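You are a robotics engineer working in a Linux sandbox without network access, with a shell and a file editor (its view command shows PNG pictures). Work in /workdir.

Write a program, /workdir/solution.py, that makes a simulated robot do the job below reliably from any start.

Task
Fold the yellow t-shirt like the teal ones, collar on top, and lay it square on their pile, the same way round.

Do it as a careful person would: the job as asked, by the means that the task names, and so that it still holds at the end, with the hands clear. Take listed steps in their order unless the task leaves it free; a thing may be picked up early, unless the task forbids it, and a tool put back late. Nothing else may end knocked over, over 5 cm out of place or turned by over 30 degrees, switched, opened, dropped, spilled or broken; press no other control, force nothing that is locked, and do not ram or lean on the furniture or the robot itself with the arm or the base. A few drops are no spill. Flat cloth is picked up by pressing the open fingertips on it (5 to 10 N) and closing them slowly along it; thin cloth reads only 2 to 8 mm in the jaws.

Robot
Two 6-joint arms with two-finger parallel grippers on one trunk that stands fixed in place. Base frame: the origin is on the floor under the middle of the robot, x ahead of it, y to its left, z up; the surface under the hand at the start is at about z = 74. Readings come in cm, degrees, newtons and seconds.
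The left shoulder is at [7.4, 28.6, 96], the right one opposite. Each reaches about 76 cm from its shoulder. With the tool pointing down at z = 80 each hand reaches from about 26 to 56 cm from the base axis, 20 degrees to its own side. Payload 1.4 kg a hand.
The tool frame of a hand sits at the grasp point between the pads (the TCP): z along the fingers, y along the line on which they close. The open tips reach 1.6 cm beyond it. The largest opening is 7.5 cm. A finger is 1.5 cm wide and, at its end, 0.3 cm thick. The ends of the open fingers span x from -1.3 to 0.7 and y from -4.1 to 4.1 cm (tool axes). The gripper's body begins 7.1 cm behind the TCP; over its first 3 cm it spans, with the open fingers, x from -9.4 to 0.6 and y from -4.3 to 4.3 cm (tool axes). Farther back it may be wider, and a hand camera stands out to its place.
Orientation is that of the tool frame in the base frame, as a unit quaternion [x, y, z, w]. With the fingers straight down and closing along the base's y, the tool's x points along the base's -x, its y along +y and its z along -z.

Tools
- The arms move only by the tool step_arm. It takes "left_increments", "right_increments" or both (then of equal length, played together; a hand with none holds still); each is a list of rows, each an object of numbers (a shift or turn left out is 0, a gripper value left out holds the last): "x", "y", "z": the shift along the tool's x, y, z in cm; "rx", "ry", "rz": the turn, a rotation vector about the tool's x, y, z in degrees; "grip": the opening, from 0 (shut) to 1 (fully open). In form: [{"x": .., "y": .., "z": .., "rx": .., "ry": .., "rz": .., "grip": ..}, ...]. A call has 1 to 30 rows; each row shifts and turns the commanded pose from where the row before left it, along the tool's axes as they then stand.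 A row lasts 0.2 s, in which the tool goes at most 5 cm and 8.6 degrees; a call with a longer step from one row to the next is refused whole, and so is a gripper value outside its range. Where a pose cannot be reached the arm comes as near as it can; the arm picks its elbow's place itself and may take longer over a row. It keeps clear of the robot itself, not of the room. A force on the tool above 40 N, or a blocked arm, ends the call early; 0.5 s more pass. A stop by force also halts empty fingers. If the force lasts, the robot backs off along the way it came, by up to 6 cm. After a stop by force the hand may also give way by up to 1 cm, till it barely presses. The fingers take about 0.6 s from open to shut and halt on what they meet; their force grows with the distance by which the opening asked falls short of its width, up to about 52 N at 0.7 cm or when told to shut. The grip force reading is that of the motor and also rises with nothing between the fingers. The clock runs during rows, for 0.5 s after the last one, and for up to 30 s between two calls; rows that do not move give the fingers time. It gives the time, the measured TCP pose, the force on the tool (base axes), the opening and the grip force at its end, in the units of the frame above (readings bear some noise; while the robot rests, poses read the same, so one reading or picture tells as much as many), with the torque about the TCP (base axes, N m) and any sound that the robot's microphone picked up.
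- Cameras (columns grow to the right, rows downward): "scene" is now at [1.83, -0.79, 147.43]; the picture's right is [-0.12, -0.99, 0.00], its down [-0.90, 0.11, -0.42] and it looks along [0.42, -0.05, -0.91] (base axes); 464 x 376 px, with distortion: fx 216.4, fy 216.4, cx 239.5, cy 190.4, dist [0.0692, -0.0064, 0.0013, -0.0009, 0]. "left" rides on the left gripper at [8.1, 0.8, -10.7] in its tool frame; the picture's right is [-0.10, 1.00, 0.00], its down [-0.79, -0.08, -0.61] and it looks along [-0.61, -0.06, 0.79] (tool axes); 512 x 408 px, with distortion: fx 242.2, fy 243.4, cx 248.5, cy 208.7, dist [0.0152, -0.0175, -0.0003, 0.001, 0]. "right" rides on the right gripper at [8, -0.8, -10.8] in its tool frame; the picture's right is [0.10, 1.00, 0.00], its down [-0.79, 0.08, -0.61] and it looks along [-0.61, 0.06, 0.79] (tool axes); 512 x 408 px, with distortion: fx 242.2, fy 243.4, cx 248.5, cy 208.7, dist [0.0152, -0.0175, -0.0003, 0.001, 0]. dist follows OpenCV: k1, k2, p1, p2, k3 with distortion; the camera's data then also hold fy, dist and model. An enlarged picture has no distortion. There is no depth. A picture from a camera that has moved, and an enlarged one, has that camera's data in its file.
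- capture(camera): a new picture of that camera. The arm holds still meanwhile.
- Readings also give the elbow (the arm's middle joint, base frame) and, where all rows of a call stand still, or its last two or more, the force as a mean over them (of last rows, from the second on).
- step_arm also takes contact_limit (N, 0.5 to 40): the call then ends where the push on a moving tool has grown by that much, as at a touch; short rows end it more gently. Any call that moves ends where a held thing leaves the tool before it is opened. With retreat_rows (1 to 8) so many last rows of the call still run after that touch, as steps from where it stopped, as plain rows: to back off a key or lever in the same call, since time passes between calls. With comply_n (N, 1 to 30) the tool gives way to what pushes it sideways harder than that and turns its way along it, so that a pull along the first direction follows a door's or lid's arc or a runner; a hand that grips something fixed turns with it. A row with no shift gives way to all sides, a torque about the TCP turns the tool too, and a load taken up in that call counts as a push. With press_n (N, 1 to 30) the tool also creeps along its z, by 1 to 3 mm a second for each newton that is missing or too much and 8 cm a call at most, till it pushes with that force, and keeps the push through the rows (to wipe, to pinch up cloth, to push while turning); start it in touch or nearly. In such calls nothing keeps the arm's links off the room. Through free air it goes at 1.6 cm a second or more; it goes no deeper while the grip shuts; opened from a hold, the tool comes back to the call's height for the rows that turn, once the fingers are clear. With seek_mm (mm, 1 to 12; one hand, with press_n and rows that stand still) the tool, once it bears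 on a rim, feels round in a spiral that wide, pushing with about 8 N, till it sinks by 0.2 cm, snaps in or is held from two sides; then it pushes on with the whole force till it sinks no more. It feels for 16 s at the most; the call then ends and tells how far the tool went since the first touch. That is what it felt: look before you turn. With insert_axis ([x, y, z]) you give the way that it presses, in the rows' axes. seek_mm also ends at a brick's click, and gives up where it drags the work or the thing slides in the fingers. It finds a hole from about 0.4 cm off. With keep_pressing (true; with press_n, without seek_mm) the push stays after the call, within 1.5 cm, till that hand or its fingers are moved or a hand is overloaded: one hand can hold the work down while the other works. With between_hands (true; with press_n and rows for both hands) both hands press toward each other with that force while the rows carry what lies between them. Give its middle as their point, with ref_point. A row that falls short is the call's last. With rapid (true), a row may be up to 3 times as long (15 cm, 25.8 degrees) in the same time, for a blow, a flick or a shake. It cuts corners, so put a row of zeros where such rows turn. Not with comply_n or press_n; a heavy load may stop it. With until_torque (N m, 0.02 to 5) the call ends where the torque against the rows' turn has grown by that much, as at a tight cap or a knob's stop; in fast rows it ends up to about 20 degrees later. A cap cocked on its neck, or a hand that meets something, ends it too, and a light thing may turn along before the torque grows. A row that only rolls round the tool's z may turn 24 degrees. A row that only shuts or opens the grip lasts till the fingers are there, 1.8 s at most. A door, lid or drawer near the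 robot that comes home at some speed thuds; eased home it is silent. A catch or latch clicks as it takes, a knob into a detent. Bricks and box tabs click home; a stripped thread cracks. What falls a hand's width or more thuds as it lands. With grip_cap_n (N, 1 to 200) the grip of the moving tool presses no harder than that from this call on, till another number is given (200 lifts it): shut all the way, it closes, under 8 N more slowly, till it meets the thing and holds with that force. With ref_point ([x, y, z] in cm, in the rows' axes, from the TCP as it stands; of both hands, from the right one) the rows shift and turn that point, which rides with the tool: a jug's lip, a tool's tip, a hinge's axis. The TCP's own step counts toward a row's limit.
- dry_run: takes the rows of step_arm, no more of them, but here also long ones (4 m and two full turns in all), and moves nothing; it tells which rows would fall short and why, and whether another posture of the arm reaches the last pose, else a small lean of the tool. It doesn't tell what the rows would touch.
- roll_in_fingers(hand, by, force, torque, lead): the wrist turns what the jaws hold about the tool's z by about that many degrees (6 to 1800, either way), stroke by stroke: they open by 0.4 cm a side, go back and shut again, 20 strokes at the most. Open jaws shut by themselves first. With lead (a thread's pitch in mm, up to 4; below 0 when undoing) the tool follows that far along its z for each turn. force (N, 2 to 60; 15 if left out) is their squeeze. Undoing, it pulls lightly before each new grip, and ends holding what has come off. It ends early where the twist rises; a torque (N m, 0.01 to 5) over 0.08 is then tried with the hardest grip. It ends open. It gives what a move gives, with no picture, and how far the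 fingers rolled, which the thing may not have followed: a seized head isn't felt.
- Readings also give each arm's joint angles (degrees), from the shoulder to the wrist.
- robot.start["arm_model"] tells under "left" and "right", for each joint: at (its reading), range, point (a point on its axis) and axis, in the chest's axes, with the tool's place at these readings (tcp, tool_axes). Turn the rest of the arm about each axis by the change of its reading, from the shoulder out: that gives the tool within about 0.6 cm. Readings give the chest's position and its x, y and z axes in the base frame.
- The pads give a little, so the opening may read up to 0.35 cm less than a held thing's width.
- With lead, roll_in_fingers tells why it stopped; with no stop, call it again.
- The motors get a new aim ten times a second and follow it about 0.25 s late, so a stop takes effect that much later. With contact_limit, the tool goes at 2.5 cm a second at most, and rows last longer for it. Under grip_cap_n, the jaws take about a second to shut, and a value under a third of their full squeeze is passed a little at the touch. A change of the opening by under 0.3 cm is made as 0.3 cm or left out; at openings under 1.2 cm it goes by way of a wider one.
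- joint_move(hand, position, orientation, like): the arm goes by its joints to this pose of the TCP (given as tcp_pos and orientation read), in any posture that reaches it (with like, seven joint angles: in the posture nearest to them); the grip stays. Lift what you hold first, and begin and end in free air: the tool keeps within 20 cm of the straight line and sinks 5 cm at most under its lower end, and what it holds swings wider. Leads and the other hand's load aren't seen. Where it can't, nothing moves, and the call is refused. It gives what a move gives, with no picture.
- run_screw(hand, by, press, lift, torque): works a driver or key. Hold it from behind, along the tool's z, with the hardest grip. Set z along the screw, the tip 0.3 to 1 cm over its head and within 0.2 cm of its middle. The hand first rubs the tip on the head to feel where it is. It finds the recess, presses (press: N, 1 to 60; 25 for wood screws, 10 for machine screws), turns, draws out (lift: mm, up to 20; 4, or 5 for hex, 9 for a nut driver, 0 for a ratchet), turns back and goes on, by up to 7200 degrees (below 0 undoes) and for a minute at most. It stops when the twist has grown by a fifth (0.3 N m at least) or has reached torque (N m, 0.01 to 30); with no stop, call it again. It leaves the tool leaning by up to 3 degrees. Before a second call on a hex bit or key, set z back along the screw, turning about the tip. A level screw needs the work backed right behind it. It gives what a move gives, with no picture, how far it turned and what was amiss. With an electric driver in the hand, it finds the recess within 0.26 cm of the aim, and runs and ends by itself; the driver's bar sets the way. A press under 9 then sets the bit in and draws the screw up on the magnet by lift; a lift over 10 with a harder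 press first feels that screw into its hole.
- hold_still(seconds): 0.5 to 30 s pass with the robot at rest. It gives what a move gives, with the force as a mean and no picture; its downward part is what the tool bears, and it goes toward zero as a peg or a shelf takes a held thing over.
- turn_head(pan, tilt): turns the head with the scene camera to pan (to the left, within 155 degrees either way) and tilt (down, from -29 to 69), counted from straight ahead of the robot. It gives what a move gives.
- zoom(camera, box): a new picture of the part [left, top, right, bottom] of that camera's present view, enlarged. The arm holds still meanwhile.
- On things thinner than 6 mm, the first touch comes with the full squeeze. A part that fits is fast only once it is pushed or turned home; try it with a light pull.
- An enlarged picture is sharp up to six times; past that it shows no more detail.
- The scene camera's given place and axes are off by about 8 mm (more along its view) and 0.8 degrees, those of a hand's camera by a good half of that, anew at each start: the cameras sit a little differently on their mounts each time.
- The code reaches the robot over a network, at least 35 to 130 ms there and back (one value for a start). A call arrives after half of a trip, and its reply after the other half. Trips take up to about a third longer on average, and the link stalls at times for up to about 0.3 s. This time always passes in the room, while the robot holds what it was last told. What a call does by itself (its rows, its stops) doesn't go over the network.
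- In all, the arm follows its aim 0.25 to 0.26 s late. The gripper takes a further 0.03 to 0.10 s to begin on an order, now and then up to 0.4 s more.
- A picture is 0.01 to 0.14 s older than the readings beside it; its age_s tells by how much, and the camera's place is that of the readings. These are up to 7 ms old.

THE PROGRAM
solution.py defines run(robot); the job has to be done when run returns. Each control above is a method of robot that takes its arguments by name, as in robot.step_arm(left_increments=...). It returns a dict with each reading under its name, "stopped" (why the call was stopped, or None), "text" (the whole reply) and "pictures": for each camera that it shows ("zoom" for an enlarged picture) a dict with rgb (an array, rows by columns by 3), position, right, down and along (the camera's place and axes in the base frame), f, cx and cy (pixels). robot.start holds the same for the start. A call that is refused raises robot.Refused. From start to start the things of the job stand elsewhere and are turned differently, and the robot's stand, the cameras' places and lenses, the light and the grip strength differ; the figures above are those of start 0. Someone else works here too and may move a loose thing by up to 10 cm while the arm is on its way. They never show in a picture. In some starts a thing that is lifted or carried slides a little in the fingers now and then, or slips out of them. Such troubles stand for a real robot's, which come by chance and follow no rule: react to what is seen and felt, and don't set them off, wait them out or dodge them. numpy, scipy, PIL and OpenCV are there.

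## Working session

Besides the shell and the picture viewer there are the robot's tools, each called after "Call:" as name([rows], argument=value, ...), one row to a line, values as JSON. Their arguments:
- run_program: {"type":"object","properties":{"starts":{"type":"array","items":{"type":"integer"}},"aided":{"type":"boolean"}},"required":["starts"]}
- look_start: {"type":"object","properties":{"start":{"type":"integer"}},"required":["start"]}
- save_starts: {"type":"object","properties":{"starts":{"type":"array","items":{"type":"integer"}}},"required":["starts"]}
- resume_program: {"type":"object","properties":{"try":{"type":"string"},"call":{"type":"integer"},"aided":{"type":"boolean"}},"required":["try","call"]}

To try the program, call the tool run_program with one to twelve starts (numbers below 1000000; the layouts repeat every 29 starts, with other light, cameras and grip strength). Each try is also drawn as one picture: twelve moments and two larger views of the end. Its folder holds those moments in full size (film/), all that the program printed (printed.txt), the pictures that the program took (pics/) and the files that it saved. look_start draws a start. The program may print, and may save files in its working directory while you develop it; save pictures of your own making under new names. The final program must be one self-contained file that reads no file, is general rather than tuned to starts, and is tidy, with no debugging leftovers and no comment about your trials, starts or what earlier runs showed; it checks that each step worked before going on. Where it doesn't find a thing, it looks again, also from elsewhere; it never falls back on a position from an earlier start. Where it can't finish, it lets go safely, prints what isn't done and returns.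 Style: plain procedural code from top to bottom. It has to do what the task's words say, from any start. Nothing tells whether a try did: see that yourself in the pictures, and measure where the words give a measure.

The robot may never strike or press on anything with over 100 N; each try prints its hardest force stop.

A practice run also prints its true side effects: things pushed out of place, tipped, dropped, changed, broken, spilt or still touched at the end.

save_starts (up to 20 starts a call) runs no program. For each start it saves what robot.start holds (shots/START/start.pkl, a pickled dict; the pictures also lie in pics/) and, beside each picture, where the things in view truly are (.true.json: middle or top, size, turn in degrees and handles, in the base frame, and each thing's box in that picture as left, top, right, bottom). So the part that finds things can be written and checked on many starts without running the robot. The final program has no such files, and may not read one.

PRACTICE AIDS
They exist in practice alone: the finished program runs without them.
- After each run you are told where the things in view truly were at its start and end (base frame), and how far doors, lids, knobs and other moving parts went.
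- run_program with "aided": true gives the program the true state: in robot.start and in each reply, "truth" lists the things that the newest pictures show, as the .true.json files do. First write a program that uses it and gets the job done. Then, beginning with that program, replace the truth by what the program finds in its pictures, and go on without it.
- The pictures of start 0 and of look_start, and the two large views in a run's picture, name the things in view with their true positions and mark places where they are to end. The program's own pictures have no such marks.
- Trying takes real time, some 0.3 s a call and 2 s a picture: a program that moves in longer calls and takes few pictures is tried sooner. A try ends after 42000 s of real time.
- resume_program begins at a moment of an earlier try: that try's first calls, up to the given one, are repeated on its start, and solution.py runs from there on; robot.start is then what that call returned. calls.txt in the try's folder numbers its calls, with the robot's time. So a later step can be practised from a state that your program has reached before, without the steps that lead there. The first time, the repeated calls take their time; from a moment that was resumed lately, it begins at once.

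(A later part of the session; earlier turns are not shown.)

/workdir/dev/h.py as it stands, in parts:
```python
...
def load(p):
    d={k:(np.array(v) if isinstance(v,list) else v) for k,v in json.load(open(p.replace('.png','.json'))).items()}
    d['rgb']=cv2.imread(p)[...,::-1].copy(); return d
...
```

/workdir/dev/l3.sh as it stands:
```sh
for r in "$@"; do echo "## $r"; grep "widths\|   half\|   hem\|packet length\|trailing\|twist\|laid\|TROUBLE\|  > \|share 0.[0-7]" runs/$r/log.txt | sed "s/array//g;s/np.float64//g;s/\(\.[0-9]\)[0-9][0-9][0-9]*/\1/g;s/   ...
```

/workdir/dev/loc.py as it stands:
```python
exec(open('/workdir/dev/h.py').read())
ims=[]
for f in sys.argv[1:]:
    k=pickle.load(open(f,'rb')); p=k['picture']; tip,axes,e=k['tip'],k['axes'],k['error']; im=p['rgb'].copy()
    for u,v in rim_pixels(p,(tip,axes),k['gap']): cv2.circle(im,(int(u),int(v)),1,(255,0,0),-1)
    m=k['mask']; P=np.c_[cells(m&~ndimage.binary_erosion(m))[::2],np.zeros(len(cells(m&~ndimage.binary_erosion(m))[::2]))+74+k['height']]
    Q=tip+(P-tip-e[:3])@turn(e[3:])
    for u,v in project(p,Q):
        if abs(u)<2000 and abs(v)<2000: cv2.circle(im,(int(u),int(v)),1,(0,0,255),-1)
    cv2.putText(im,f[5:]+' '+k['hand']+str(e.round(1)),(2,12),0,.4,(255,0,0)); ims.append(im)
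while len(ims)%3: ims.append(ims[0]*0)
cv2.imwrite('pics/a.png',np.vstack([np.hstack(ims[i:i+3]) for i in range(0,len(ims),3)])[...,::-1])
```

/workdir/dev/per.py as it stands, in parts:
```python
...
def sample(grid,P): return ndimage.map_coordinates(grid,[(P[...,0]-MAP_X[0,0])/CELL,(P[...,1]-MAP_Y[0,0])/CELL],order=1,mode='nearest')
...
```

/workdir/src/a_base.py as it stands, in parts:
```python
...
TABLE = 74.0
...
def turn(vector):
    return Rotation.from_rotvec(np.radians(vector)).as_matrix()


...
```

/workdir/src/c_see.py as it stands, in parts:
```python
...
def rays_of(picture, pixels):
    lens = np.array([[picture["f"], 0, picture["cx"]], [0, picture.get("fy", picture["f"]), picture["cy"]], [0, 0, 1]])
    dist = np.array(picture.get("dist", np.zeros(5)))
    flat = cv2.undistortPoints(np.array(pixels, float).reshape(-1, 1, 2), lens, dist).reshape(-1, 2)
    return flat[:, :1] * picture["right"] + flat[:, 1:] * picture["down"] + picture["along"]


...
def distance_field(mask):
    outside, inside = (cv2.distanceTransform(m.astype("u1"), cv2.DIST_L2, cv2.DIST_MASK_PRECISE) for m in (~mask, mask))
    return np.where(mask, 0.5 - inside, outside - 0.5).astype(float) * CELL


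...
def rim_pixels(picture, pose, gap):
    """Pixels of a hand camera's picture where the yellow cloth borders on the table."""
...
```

View /workdir/pics/hv057.png

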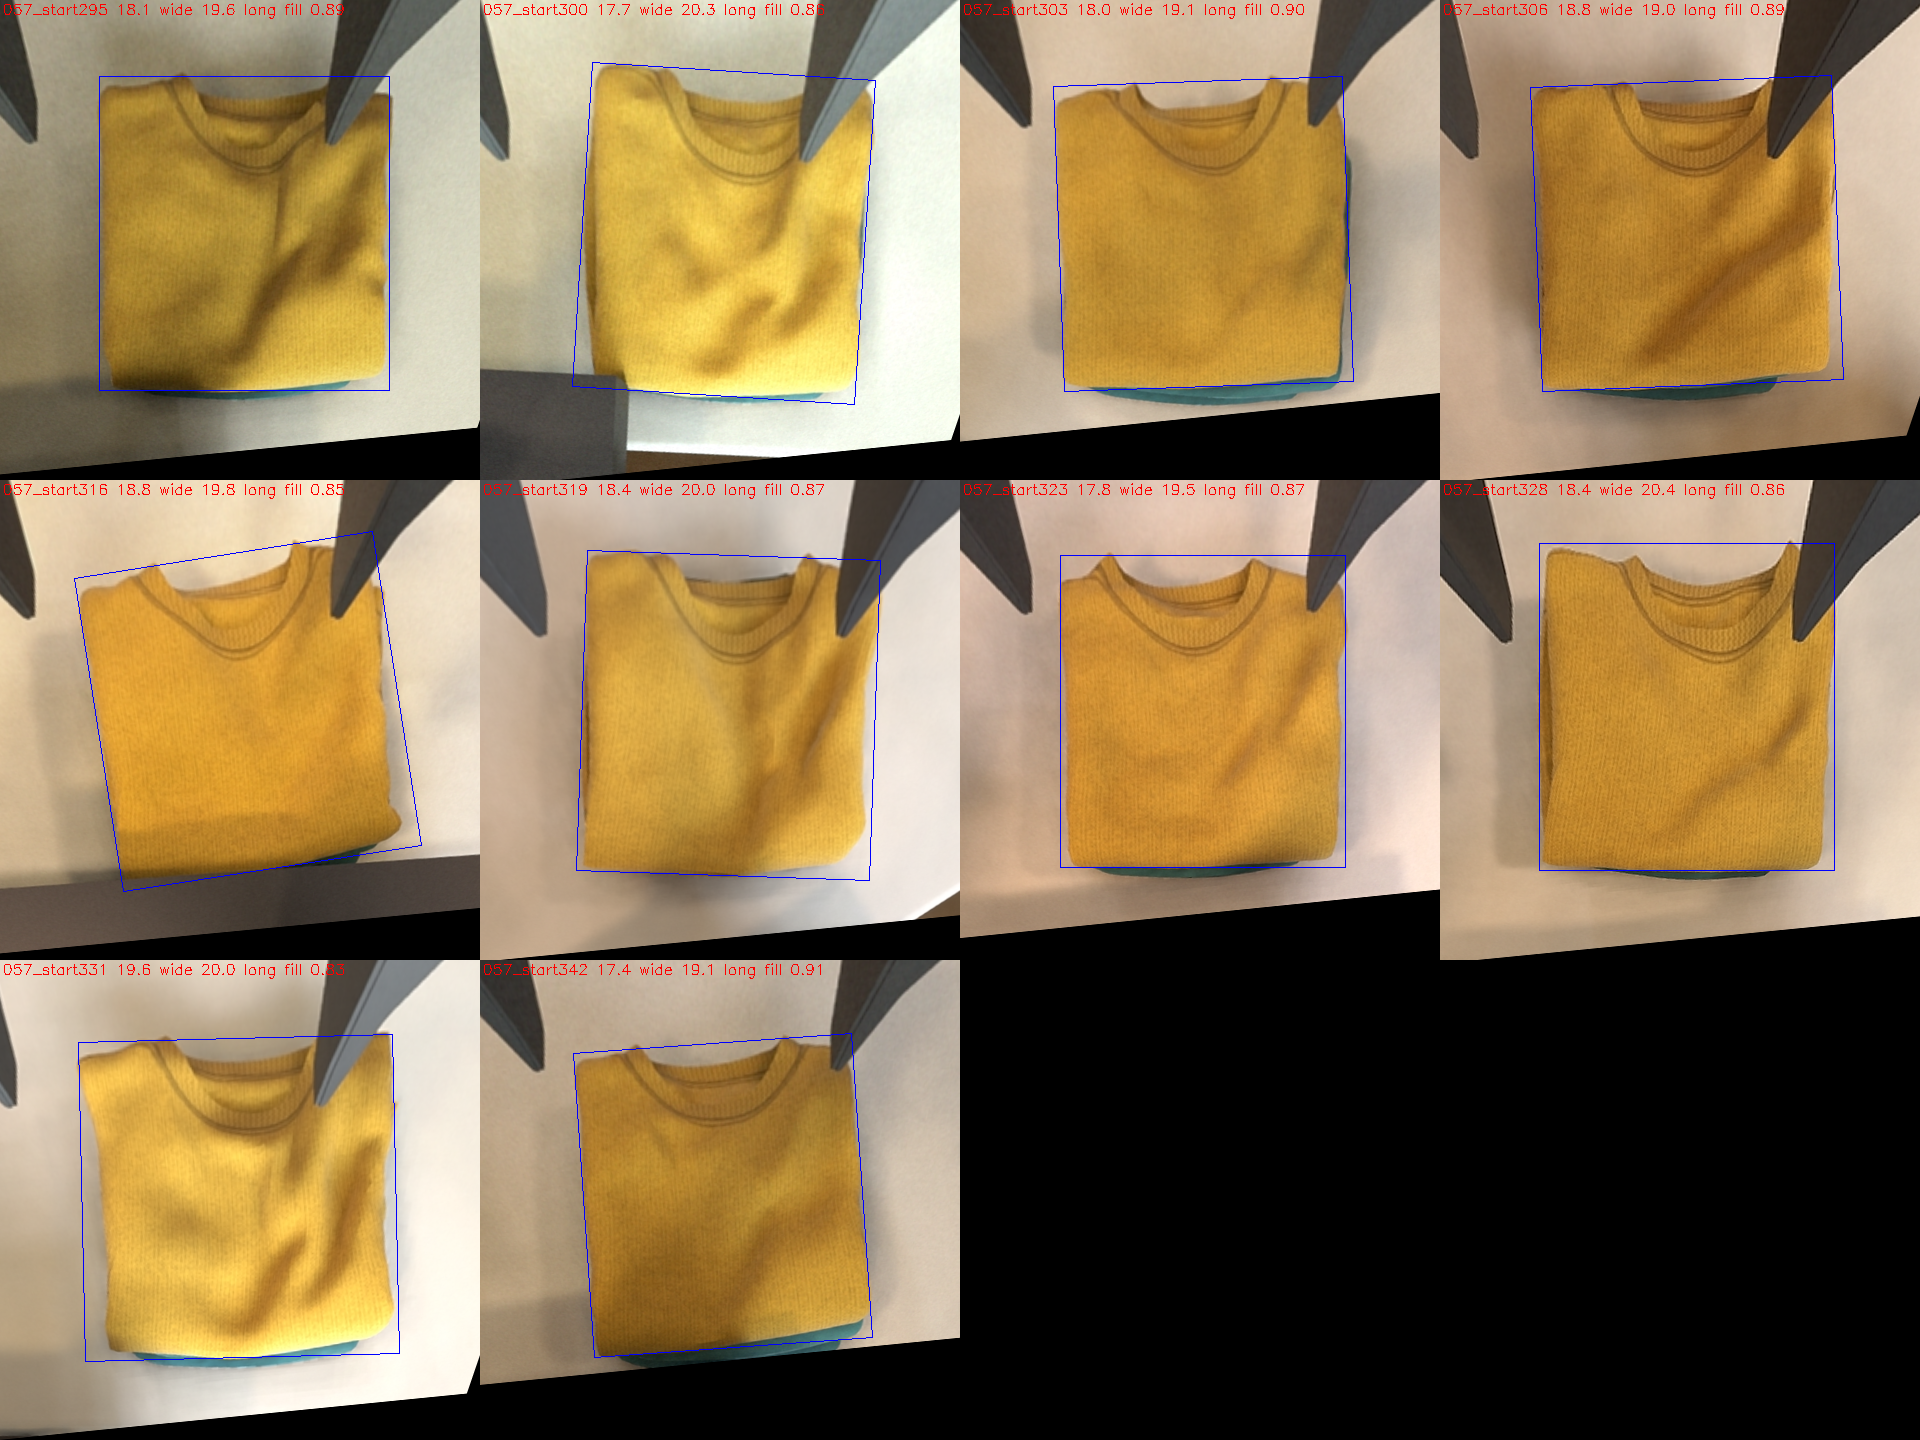

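```bash
cd /workdir; cat > dev/lz.py <<'P'
exec(open('/workdir/dev/h.py').read())
def fit(k,height,zs):
    picture,tip,axes,gap,mask=k['picture'],k['tip'],k['axes'],k['gap'],k['mask']
    if 'px' not in k: k['px']=rim_pixels(picture,(tip,axes),gap); k['field']=distance_field(mask)
    field=k['field']
    def hits(error, rays):
        tilt = turn(error[3:])
        eye, rays = tip + error[:3] + tilt @ (picture["position"] - tip), rays @ tilt.T
        return eye + rays * (TABLE + height - eye[2]) / np.minimum(rays[:, 2:], -0.05)
    rays = rays_of(picture, k['px'])
    reach = np.linalg.norm((hits(np.zeros(6), rays) - tip)[:, :2], axis=1)
    rays, noise = rays[reach < 28], 0.15 + 0.015 * reach[reach < 28]
    expected, spread = k['expected'], np.array([1.2, 1.2, zs, 2.5, 2.5, 3])
    def misfit(error, scale):
        off = sample(field, hits(error, rays)) / noise / scale
        return np.r_[0.5 * scale * np.sign(off) * np.sqrt(np.log1p(off**2)), (error - expected) / spread * max(1, scale / 2)]
    error = expected
    for scale in (8, 3, 1.5):
        error = optimize.least_squares(misfit, error, args=(scale,), x_scale=spread, max_nfev=20).x
    return error-expected, np.mean(np.abs(sample(field, hits(error, rays))) < 2 * noise)
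R=[]
for f in sorted(glob.glob('runs/05[2-7]*/k*_loc.pkl')):
    k=pickle.load(open(f,'rb'))
    if k['height']!=1.0: continue
    o=[fit(k,h,z) for h,z in ((1.0,.4),(1.5,.4),(1.5,.7))]
    R.append((f,k['gap'],o))
    if abs(o[0][0][2])>1.1 or np.abs(o[0][0][:2]).max()>1.8: print(f[5:],'gap %.1f'%k['gap'],*[(e.round(1),round(s,2)) for e,s in o])
for g in (0,1):
  for i in range(3):
    E=np.array([o[i][0] for f,gap,o in R if (gap>6)==g]); S=[o[i][1] for f,gap,o in R if (gap>6)==g]
    print('line_up' if g else 'draw',i,len(E),E.mean(0).round(2),E.std(0).round(2),np.mean(S).round(2),np.min(S).round(2))
P
python3 dev/lz.py | sed 's/np.float64//g; s/array//g'
```

```text
052_start262/k14_loc.pkl gap 4.6 (([-0. ,  2.1, -0.4, -0.8,  4.4, -2.6]), (0.97)) (([ 0.2,  2. , -0. , -0.1,  4.4, -2.2]), (0.97)) (([ 0.2,  2. , -0. , -0.1,  4.4, -2.2]), (0.97))
052_start267/k12_loc.pkl gap 4.6 (([-0.4,  1.2, -1.1, -4.4,  0.5, -3.7]), (0.91)) (([-0.1,  1.3, -0.8, -3.9,  1.1, -3.7]), (0.9)) (([ 0.1,  1.4, -1.1, -3. ,  1.5, -3.4]), (0.9))
052_start283/k11_loc.pkl gap 7.5 (([ 0.2, -0.2, -1.5, -2.7, -0.8,  1. ]), (1.0)) (([ 0.2, -0.2, -1. , -2.5, -0.9,  1. ]), (1.0)) (([ 0.2, -0.2, -1.1, -2.3, -0.9,  0.9]), (1.0))
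053_start262/k12_loc.pkl gap 4.6 (([-0.1,  2. , -0.5, -1.4,  4.6, -2.3]), (0.97)) (([ 0.2,  1.9, -0.2, -0.5,  4.8, -1.9]), (0.97)) (([ 0.3,  1.9, -0.3, -0.2,  4.8, -1.8]), (0.97))
053_start272/k11_loc.pkl gap 7.5 (([ 0.4,  0.5, -1.4, -2.9,  0.8, -2.7]), (1.0)) (([ 0.4,  0.5, -0.9, -2.8,  0.8, -2.7]), (1.0)) (([ 0.4,  0.4, -1. , -2.6,  0.9, -2.8]), (0.99))
053_start278/k11_loc.pkl gap 7.5 (([ 0.6,  0.1, -1.7, -0.9,  2.5, -1.2]), (0.96)) (([ 0.7,  0. , -1.2, -0.7,  2.5, -1.1]), (0.96)) (([ 0.7,  0. , -1.3, -0.5,  2.5, -1.1]), (0.98))
056_start281/k12_loc.pkl gap 7.5 (([ 0.6, -0.2, -1.1, -2.7,  1.9, -1.6]), (0.99)) (([ 0.6, -0.2, -0.7, -2.2,  2. , -2. ]), (0.99)) (([ 0.6, -0.2, -0.8, -2.2,  2. , -1.9]), (0.99))
056_start325/k12_loc.pkl gap 7.5 (([ 1. , -0. , -2.3, -0.4, -2.3, -5. ]), (0.95)) (([ 1. ,  0. , -1.9, -0.8, -2.5, -4.9]), (0.95)) (([ 1. ,  0.1, -2. , -1.8, -2.7, -4.8]), (0.99))
056_start325/k13_loc.pkl gap 4.6 (([ 0.2,  1.8, -1.6, -5.4,  0.5, -5.2]), (0.83)) (([ 0.3,  1.8, -1.3, -4.6,  0.7, -4.8]), (0.84)) (([ 0.5,  1.9, -1.9, -2.5,  1.5, -4.4]), (0.84))
056_start344/k12_loc.pkl gap 7.5 (([ 0.2, -0.4, -1.9, -3.5, -2.7,  0.1]), (0.99)) (([ 0.3, -0.4, -1.5, -3.4, -2.8,  0.1]), (0.99)) (([ 0.3, -0.4, -1.5, -3. , -2.8,  0.2]), (1.0))
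057_start316/k11_loc.pkl gap 7.5 (([ 0.5,  0.3, -1.2, -2.6,  1.9, -4.5]), (1.0)) (([ 0.5,  0.3, -0.8, -2.5,  1.8, -4.5]), (1.0)) (([ 0.5,  0.3, -0.8, -2.4,  1.7, -4.5]), (1.0))
057_start325/k11_loc.pkl gap 7.4 (([ 0.6, -0.2, -2.2, -0.2, -1.2, -5.3]), (0.96)) (([ 0.6, -0.2, -1.8, -0.5, -1.2, -5.3]), (0.96)) (([ 0.6, -0.1, -1.9, -1.4, -1.5, -5.3]), (0.97))
057_start325/k12_loc.pkl gap 4.6 (([-0.3,  1.5, -2.3, -6.5,  2.2, -7.3]), (0.9)) (([-0.2,  1.5, -2. , -5.9,  2.3, -7. ]), (0.9)) (([ 0.4,  1.8, -2.5, -4.3,  3.4, -6. ]), (0.91))
057_start344/k11_loc.pkl gap 7.5 (([ 0.7, -0.5, -2. , -3.6, -1.5,  1.9]), (0.98)) (([ 0.7, -0.5, -1.5, -3.2, -1.6,  1.9]), (0.98)) (([ 0.7, -0.7, -1.6, -2.4, -2. ,  1.6]), (1.0))
draw 0 47 [ 0.19  0.7  -0.54 -3.39  0.16 -1.96] [0.64 0.65 0.47 2.41 2.3  2.57] 0.94 0.78
draw 1 47 [ 0.32  0.68 -0.28 -2.68  0.1  -1.81] [0.68 0.66 0.47 2.41 2.29 2.53] 0.94 0.78
draw 2 47 [ 0.4   0.7  -0.42 -2.25  0.17 -1.76] [0.72 0.68 0.68 2.14 2.29 2.48] 0.94 0.75
line_up 0 47 [ 0.29 -0.14 -0.75 -1.47 -0.47 -0.93] [0.38 0.31 0.63 1.37 1.96 2.51] 0.99 0.95
line_up 1 47 [ 0.29 -0.17 -0.31 -1.24 -0.57 -0.95] [0.39 0.33 0.62 1.33 1.97 2.47] 0.99 0.95
line_up 2 47 [ 0.29 -0.16 -0.33 -1.24 -0.59 -0.95] [0.39 0.33 0.67 1.32 1.98 2.48] 0.99 0.96
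```

```bash
cd /workdir; for r in 056_start325 057_start325 056_start344 057_start344 057_start323 057_start331; do echo $r; grep -E "locate|shortfall|packet length" runs/$r/log.txt | cut -c1-140; done
```

```text
056_start325
   shortfall -0.000 seen 1.00
   locate left [ 0.23 -0.84  0.02  0.83  0.42 -3.  ] share 1.00 141 [ 0.17 -0.29  0.11]
   locate right [-0.4  -1.67 -0.03 -0.25  0.65 -3.95] share 1.00 75 [-0.39  0.04 -0.3 ]
   locate left [-0.21 -1.52  0.11  0.85  1.76 -2.87] share 1.00 160 [ 0.03 -0.3  -0.  ]
   locate right [ 0.15 -1.9  -0.2  -2.09  0.87 -3.55] share 1.00 136 [-0.36  0.28 -0.3 ]
   locate left [ 0.1  -0.52 -0.25  2.87  0.82 -2.82] share 1.00 108 [ 0.13 -0.29  0.07]
   locate right [-1.2  -1.98 -0.81 -5.44 -0.36 -5.02] share 1.00 226 [-0.23  0.15 -0.19]
   locate left [ 0.21 -0.55 -0.09  1.62  1.83 -3.81] share 0.97 248 [ 0.27 -0.28  0.19]
   locate right [-0.61 -1.41 -0.4  -0.59 -3.52 -4.12] share 1.00 75 [-0.18  0.14 -0.15]
   locate left [ 0.76 -0.55 -0.17  3.58  2.16 -4.11] share 1.00 111 [ 0.12 -0.23  0.07]
   locate right [ 0.47 -2.7  -0.43 -6.83  1.1  -2.54] share 1.00 34 [-0.23  0.64 -0.23]
   packet length 19.7
   locate right [ 1.44 -2.74 -2.3  -0.4  -2.33 -4.98] share 0.95 170 [-0.26  0.89 -0.26]
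   locate right [ 0.64 -0.9  -1.6  -5.42  0.52 -5.16] share 0.83 150 [-0.27 -0.22 -0.19]
057_start325
   shortfall -0.002 seen 1.00
   locate left [ 0.19 -0.93 -0.03  0.79  0.47 -3.09] share 1.00 141 [ 0.17 -0.29  0.11]
   locate right [-0.38 -1.68 -0.06 -0.19  0.68 -3.98] share 1.00 75 [-0.33  0.09 -0.26]
   locate left [-0.34 -1.55  0.16  1.18  1.34 -2.59] share 1.00 160 [ 0.13 -0.29  0.07]
   locate right [ 0.2  -1.96 -0.31 -1.99  1.22 -3.5 ] share 0.99 137 [-0.36  0.28 -0.3 ]
   locate left [-0.2  -0.48 -0.19  1.97  1.55 -2.91] share 1.00 108 [ 0.17 -0.23  0.11]
   locate right [-1.51 -1.92 -0.82 -5.54 -1.   -6.13] share 0.99 230 [-0.18  0.14 -0.15]
   locate left [ 0.08 -0.38 -0.02  1.05  2.28 -4.11] share 0.98 257 [ 0.32 -0.28  0.22]
   locate right [-0.61 -1.61 -0.33 -2.21 -3.65 -5.52] share 1.00 81 [-0.18  0.2  -0.15]
   locate left [ 0.61 -0.69 -0.17  3.74  1.36 -2.97] share 0.99 77 [ 0.12 -0.23  0.07]
   locate right [ 0.67 -2.85 -0.43 -6.94  1.31 -2.13] share 0.98 56 [-0.23  0.64 -0.23]
   packet length 19.4
   locate right [ 1.29 -3.06 -2.22 -0.15 -1.17 -5.33] share 0.96 182 [-0.26  0.89 -0.26]
   locate right [ 0.33 -1.38 -2.3  -6.51  2.18 -7.29] share 0.90 153 [-0.26 -0.16 -0.19]
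056_start344
   shortfall -0.026 seen 1.00
   locate left [ 0.39 -0.65  1.32 -1.6  -3.88  2.95] share 1.00 172 [0.1  0.01 0.07]
   locate right [ 0.33 -0.6  -0.17  0.38  1.64  2.15] share 1.00 100 [ 0.06 -0.87  0.11]
   locate left [ 1.63 -0.23  0.   -2.16 -1.45  3.31] share 1.00 143 [ 0.01 -0.06  0.  ]
   locate right [ 0.92 -0.94 -0.81  0.14  0.83  0.7 ] share 1.00 162 [ 0.02 -0.8   0.08]
   locate left [ 1.54 -0.98  0.44 -2.01 -4.12  2.82] share 1.00 135 [ 0.2  -0.04  0.15]
   locate right [-0.14 -0.06 -0.62 -4.57 -1.08 -1.14] share 0.99 82 [ 0.12 -0.76  0.15]
   locate left [ 0.69 -0.8   0.72 -3.77 -2.28  1.79] share 0.97 254 [0.19 0.02 0.15]
   locate right [ 0.64  0.05 -0.38  1.09 -3.13  0.06] share 1.00 64 [ 0.22 -0.76  0.23]
   locate left [ 0.68 -0.86  0.3  -1.61 -0.71  1.65] share 0.98 178 [0. 0. 0.]
   locate right [ 0.77 -0.06 -0.27 -3.97  2.87  1.93] share 1.00 60 [-0.07 -0.73 -0.  ]
   packet length 19.6
   locate right [ 1.01 -0.44 -1.93 -3.51 -2.71  0.09] share 0.99 194 [ 0.03 -1.24  0.11]
   locate right [ 1.98  0.86 -0.94 -6.2  -1.43 -2.05] share 0.78 107 [-0.13 -0.79 -0.04]
057_start344
   shortfall -0.026 seen 1.00
   locate left [ 0.45 -0.61  1.18 -1.54 -4.24  3.06] share 1.00 171 [ 0.1  -0.05  0.08]
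   locate right [ 0.34 -0.7  -0.17  0.44  1.58  2.08] share 1.00 101 [ 0.03 -0.74  0.07]
   locate left [ 1.6  -0.31  0.22 -2.09 -1.97  3.23] share 0.99 145 [0.1  0.01 0.07]
   locate right [ 1.   -1.01 -0.81  0.09  1.11  0.66] share 1.00 163 [ 0.07 -0.81  0.11]
   locate left [ 1.83 -1.13  0.45 -2.14 -3.06  2.63] share 0.98 123 [ 0.15 -0.05  0.11]
   locate right [-0.01 -0.36 -0.44 -3.39 -0.36 -0.64] share 1.00 130 [ 0.12 -0.75  0.15]
   locate left [ 0.59 -0.73  0.67 -4.12 -2.21  1.43] share 0.94 255 [0.19 0.02 0.15]
   locate right [ 0.65 -0.33 -0.41  1.15 -3.86  0.88] share 1.00 60 [ 0.17 -0.76  0.19]
   locate left [ 0.67 -0.93  0.34 -2.03  0.34  1.32] share 0.89 183 [-0.05 -0.   -0.04]
   locate right [ 0.82 -0.07 -0.26 -4.38  3.    1.81] share 1.00 63 [ 0.19 -1.07  0.22]
   packet length 19.2
   locate right [ 1.54 -0.56 -1.99 -3.57 -1.49  1.94] share 0.98 211 [ 0.08 -1.24  0.15]
   locate right [ 1.05  0.72 -0.95 -5.62  1.26 -2.88] share 0.84 116 [ 0.1  -1.    0.15]
   locate right [-0.78  0.66 -0.36  3.84  1.61 -1.67] share 0.72 85 [ 0.09 -1.06  0.15]
057_start323
   shortfall 0.019 seen 1.00
   locate left [ 0.7  -0.52 -0.05  0.75  2.54 -2.82] share 1.00 135 [ 0.02 -0.24 -0.  ]
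   locate right [ 0.71 -1.18  0.52  2.1  -1.53 -3.88] share 1.00 150 [ 0.04 -0.07  0.04]
   locate left [ 0.06 -0.77  0.01  0.93  2.03 -2.68] share 1.00 158 [-0.02 -0.25 -0.04]
   locate right [ 1.37 -1.69  0.47  1.18 -2.33 -3.4 ] share 1.00 166 [-0.01 -0.06 -0.  ]
   locate left [ 0.82  0.35 -0.36  4.36  1.21 -2.12] share 1.00 105 [ 0.02 -0.24 -0.  ]
   locate right [ 1.06 -1.64  0.34 -0.39 -0.18 -3.32] share 0.96 168 [ 0.19 -0.08  0.15]
   locate left [ 0.91  0.5  -0.52  2.68  3.29 -3.24] share 0.99 215 [ 0.02 -0.18  0.  ]
   locate right [ 1.32 -1.79  0.2  -0.19  1.15 -2.52] share 1.00 118 [ 0.28 -0.09  0.23]
   locate left [ 1.32  0.4  -0.27  5.62  1.66 -2.67] share 0.99 69 [-0.02 -0.25 -0.04]
   locate right [ 0.43 -1.03  0.19  0.13  2.99 -2.59] share 0.99 83 [-0.01 -0.12  0.  ]
   locate left [ 1.3   0.52 -0.22  5.71  1.43 -2.44] share 0.98 125 [-0.03 -0.19 -0.04]
   locate right [ 0.44 -0.97  0.11  1.3   3.62 -2.58] share 0.93 96 [-0.01 -0.06  0.  ]
   packet length 19.6
   locate right [ 0.73 -1.19 -0.37 -0.52 -2.57 -2.59] share 0.98 181 [0. 0. 0.]
   locate right [ 0.61 -1.22 -0.09 -1.27 -5.1  -4.34] share 0.98 171 [0. 0. 0.]
057_start331
   shortfall 0.029 seen 0.97
   locate left [-0.08  0.74  0.36  0.88 -0.16 -0.59] share 1.00 154 [0.12 0.26 0.11]
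   locate right [ 0.61 -0.28 -0.26  1.53  0.07 -4.49] share 1.00 164 [ 0.22 -0.21  0.19]
   locate left [-0.1   0.44 -0.    0.46 -2.4  -0.5 ] share 1.00 113 [0.16 0.32 0.15]
   locate right [-0.62 -0.55 -0.04 -1.14  2.78 -5.28] share 0.97 157 [ 0.22 -0.27  0.19]
   locate left [ 0.    0.76  0.32 -0.72  0.47 -2.16] share 0.93 205 [0.16 0.32 0.15]
   locate right [ 0.03 -0.97  0.17  0.24  0.62 -2.22] share 1.00 75 [ 0.32 -0.22  0.26]
   locate left [-0.06 -0.41  0.02  2.12 -0.8  -0.91] share 1.00 92 [0.07 0.32 0.08]
   locate right [-0.22 -0.27 -0.13 -4.1   2.85 -1.1 ] share 0.90 42 [ 0.18 -0.14  0.15]
   packet length 19.1
   locate right [ 0.42 -0.33 -0.84 -2.06 -0.44 -5.76] share 1.00 189 [ 0.07 -0.32  0.08]
   locate right [ 0.31  0.88 -0.26 -3.02 -0.13 -5.58] share 0.84 125 [ 0.22 -0.21  0.19]
```

```bash
cd /workdir; python3 dev/loc.py runs/056_start325/k12_loc.pkl runs/056_start325/k13_loc.pkl runs/056_start344/k12_loc.pkl runs/056_start344/k13_loc.pkl runs/056_start319/k12_loc.pkl runs/056_start319/k13_loc.pkl
```

```text
(no output)
```

View /workdir/pics/a.png

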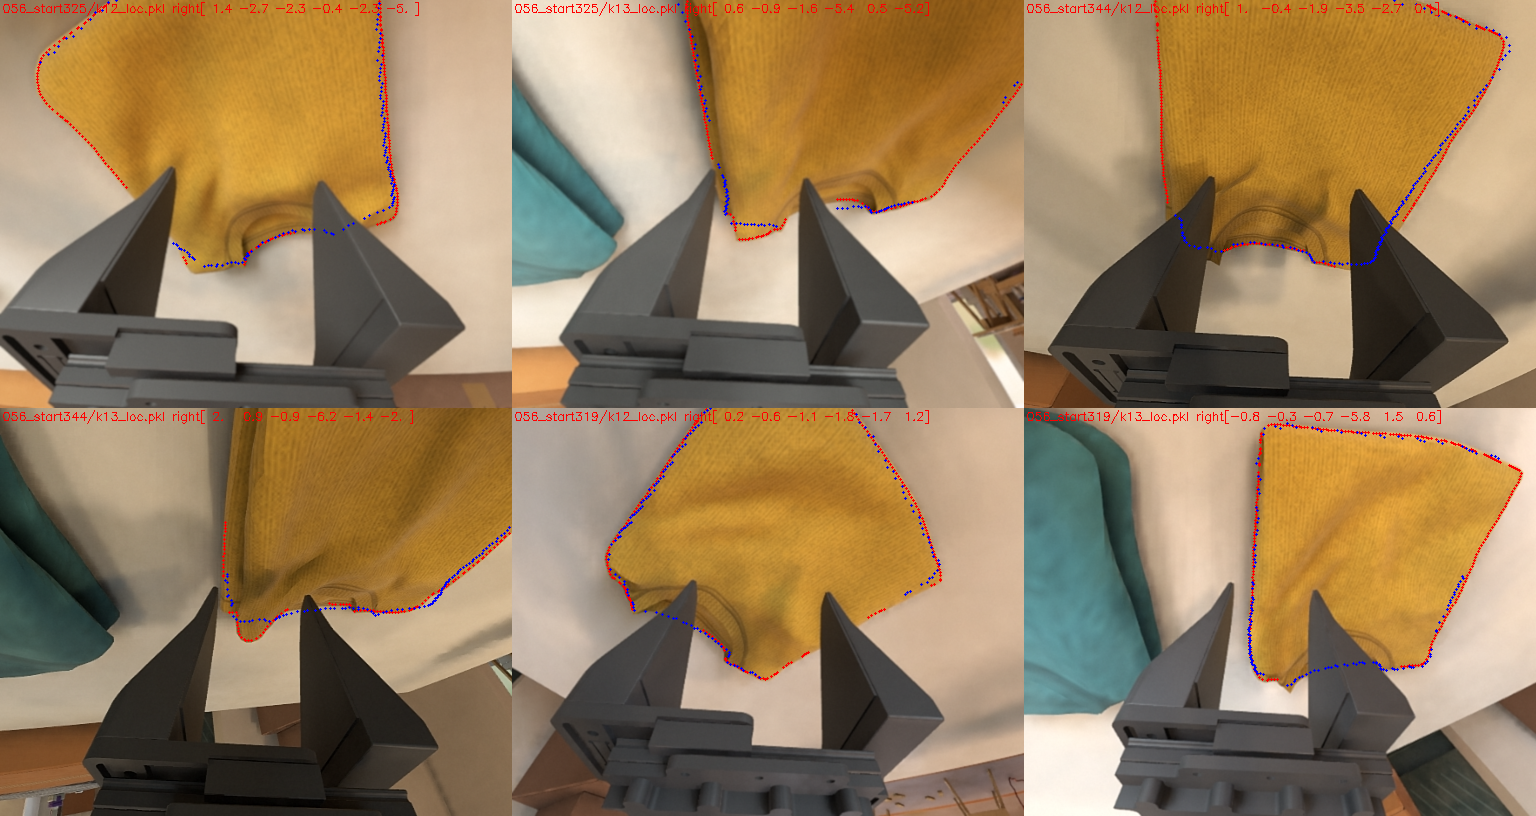

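```bash
cd /workdir; python3 - <<'P'
import glob,re
for d in sorted(glob.glob('runs/05[2-7]*')):
    try: L=open(d+'/log.txt').read().split('\n')
    except: continue
    p=[l for l in L if ' pinch ' in l]
    g=[re.search(r'gap (\S+)',l)[1] for l in p]
    w=[l for l in L if 'widths' in l]
    w=[re.findall(r'-?\d+\.\d*',x) for x in w]
    laid=[l[8:] for l in L if l.startswith('   laid')]
    print(d[5:],' '.join(g),'|',' '.join(w[0][1::2]) if w else '', '|',' '.join(w[-1][0::2]) if w else '','|',laid[-1:] )
P
```

```text
052_start235 0.29 0.32 0.25 0.4 0.65 | 8.6 8.5 8.5 9.1 | -9.2 -9. -9.1 -9.2 | ['0.2 0.0 -2.9']
052_start237 0.16 0.32 0.2 0.33 0.89 | 8.4 8.4 8.5 9. | -9.3 -9. -8.6 -8.4 | ['0.4 -0.0 -3.0']
052_start261 0.34 0.34 0.34 0.34 0.34 0.56 | 10.7 8.8 9.9 9.2 | -9.1 -9.2 -9.1 -9. | ['-1.8 -0.5 1.0']
052_start262 0.34 0.23 0.3 0.4 0.84 | 7.8 8.1 8.4 9.2 | -9. -8.9 -9. -9. | ['-0.3 -0.1 -2.3']
052_start267 0.32 0.31 0.32 0.75 0.82 | 7. 7.5 8.1 9.1 | -9.2 -9.1 -9. -9. | ['0.9 -0.1 -5.3']
052_start271 0.36 0.26 0.23 0.34 0.6 | 9.1 9.1 9. 9.1 | -7.5 -7.7 -8. -8.5 | ['-1.0 -0.4 -8.0']
052_start274 0.21 0.32 0.25 | 9.4 9.1 9. 8.6 | -15.3 -15.2 -14.9 -17.5 | []
052_start275 0.27 0.24 0.27 0.31 0.68 | 8.1 8.4 8.6 9. | -8.7 -8.8 -8.9 -9. | ['-1.7 -0.1 0.0']
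052_start283 0.23 0.23 0.55 0.26 0.68 | 9. 8.9 8.9 8.9 | -8.3 -8.1 -7.9 -7.9 | ['-0.8 -0.3 -5.2']
052_start284 0.2 0.22 0.24 0.31 0.81 | 9.1 8.9 8.9 9.1 | -8. -8.2 -8.3 -9. | ['-1.3 -0.4 -4.9']
052_start287 0.2 0.3 0.3 0.29 0.73 | 9.2 9.2 8.8 8.8 | -8.3 -8.2 -8. -8.3 | ['-0.5 -0.9 -1.3']
052_start289 0.29 0.29 0.22 0.32 0.86 | 7.4 7.8 8.2 9.1 | -9.1 -9. -9. -9.1 | ['0.3 -0.2 -1.7']
053_start262 0.33 0.26 0.36 0.39 0.7 | 8.1 8.3 8.4 9.1 | -8.9 -9. -9. -9.2 | ['0.3 0.7 -1.6']
053_start263 0.33 0.32 0.31 0.33 0.72 | 8. 8.1 8.3 9.1 | -9.2 -9.1 -8.9 -9.2 | ['0.3 -0.7 -1.6']
053_start265 0.2 0.31 0.31 0.34 0.88 | 9.1 8.5 7.9 7.2 | -9. -8.8 -8.7 -8.7 | ['0.1 -0.6 1.4']
053_start268 0.23 0.34 0.21 0.21 0.47 | 9. 8.8 9. 9.1 | -7.9 -7.6 -7.8 -7.7 | ['0.7 -0.3 -0.3']
053_start270 0.31 0.34 0.28 0.36 0.67 | 8.2 8.2 8.2 9. | -7.6 -7.7 -8.3 -9. | ['0.4 -0.4 -1.2']
053_start272 0.31 0.29 0.28 0.32 0.82 | 9. 8.8 8.9 9.1 | -9. -9. -9. -9.1 | ['1.3 0.3 1.1']
053_start273 0.31 0.32 0.31 0.34 0.65 | 7. 7.4 8.1 8.8 | -9.1 -8.8 -8.6 -8.6 | ['0.9 0.1 -6.5']
053_start278 0.32 0.2 0.22 0.38 0.6 | 9.2 9. 8.9 9.1 | -8.8 -8.9 -9.1 -9.4 | ['0.3 0.6 -1.4']
053_start279 0.28 0.26 0.34 0.32 0.49 | 9.1 9.2 8.9 9.2 | -9.1 -9. -9.1 -9.1 | ['0.7 -0.5 -0.1']
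053_start280 0.23 0.32 0.32 0.2 0.67 | 9.1 9. 9.1 8.8 | -8.3 -8.4 -8.4 -8.9 | ['-0.1 -0.9 2.8']
053_start281 0.23 0.29 0.23 0.29 0.62 | 8.9 8.9 8.7 9.1 | -8. -8.2 -8.3 -9. | ['0.5 -1.0 -3.2']
053_start286 0.23 0.35 0.27 0.35 0.59 | 9.5 8.4 8.3 8.9 | -9.2 -9. -9. -9. | ['1.4 -0.6 -2.3']
056_start261 0.28 0.31 0.31 0.28 0.87 | 8.6 8.8 9.1 9.1 | -9.1 -9.1 -8.9 -9.1 | ['0.2 -0.5 2.8']
056_start267 0.32 0.37 0.32 0.24 0.65 | 7. 7.6 8.1 9.2 | -9.2 -9. -9. -9. | ['1.0 -0.1 -5.5']
056_start275 0.27 0.27 0.34 0.37 0.85 | 8.7 8.8 8.8 9.1 | -8.9 -9. -9. -9.4 | ['-1.3 -0.8 -3.6']
056_start281 0.21 0.34 0.31 0.34 0.62 | 9.2 9.3 9. 8.9 | -9.2 -9. -8.7 -8.8 | ['0.3 0.0 -5.9']
056_start295 0.28 0.31 0.22 0.31 0.84 | 8.4 8.2 8.3 8.5 | -7.8 -7.7 -8. -8.7 | ['-0.0 -0.4 -6.5']
056_start303 0.24 0.32 0.29 0.35 0.62 | 7.7 8. 8.3 9. | -8.8 -8.6 -8.6 -8.6 | ['0.4 -0.7 -5.8']
056_start319 0.34 0.3 0.27 0.34 0.61 | 9. 9.1 8.9 9.1 | -9.2 -9.1 -9.1 -9.1 | ['-0.2 -0.6 -3.3']
056_start323 0.38 0.32 0.35 0.38 0.64 | 7.7 8.2 8.3 9.1 | -9.1 -9.1 -8.7 -8.9 | ['0.2 -0.8 -0.1']
056_start325 0.3 0.3 0.33 0.33 0.87 | 8. 8.1 8.3 9.1 | -9.3 -9.1 -9. -9. | ['0.7 -0.4 -2.7']
056_start328 0.24 0.21 0.21 0.3 0.6 | 9.2 8.9 8.2 7.8 | -9. -8.9 -9. -9.2 | ['-0.0 -0.5 0.1']
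056_start331 0.2 0.32 0.2 0.28 0.64 | 8.9 8.8 8.9 9.1 | -9.1 -8.9 -8.9 -9. | ['1.1 0.2 1.4']
056_start344 0.33 0.2 0.23 0.3 0.56 | 9. 8.8 8.8 9.2 | -7.9 -8.3 -8.4 -9. | ['0.4 -0.3 -0.5']
057_start295 0.28 0.22 0.25 0.31 0.87 | 8. 8.3 8.3 8.5 | -9. -9. -8.8 -8.9 | ['0.4 -0.3 -2.0']
057_start300 0.31 0.18 0.26 0.26 0.86 | 8.3 8.4 8.5 8.7 | -7.8 -8.1 -8.4 -9.1 | ['1.1 0.5 0.8']
057_start303 0.22 0.32 0.34 0.41 0.64 | 8.3 8.3 8.3 8.6 | -9. -8.9 -8.7 -9. | ['0.7 -0.5 -2.6']
057_start306 0.32 0.29 0.29 0.26 0.58 | 7.9 8. 8.2 8.6 | -7.6 -7.7 -8. -8.4 | ['0.9 -0.5 1.3']
057_start316 0.31 0.31 0.29 0.38 0.85 | 9.1 8.9 8.1 8.7 | -7.4 -7.7 -8.3 -9. | ['-1.5 0.1 -0.8']
057_start319 0.34 0.3 0.27 0.3 0.65 | 8.3 8.4 8.3 8.8 | -6.9 -7.6 -7.9 -8.8 | ['-0.3 -0.6 -2.2']
057_start323 0.26 0.32 0.32 0.35 0.7 | 7.4 7.8 8.2 8.7 | -9. -8.8 -8.7 -8.9 | ['0.3 -0.8 -3.9']
057_start325 0.33 0.3 0.48 0.33 0.78 | 7.6 8. 8.1 8.8 | -9.1 -9. -8.8 -8.9 | ['2.7 0.1 66.0']
057_start328 0.21 0.21 0.24 0.3 0.81 | 8.5 8.6 8.6 8.5 | -7.6 -7.8 -8.1 -8.7 | ['0.3 -0.2 0.5']
057_start331 0.3 0.32 0.18 0.22 0.82 | 7.1 7.3 7.6 8.4 | -8.8 -9. -8.7 -8.9 | ['-0.0 -0.9 -8.7']
057_start342 0.31 0.24 0.27 0.31 0.51 | 8.6 8.5 8.4 8.7 | -9. -8.9 -8.8 -9. | ['-0.8 -0.0 -2.6']
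057_start344 0.23 0.2 0.26 0.3 0.23 0.26 | 9.8 8.7 8. 8.8 | -8.9 -9.1 -8.8 -8.8 | ['0.1 3.3 9.4']
```

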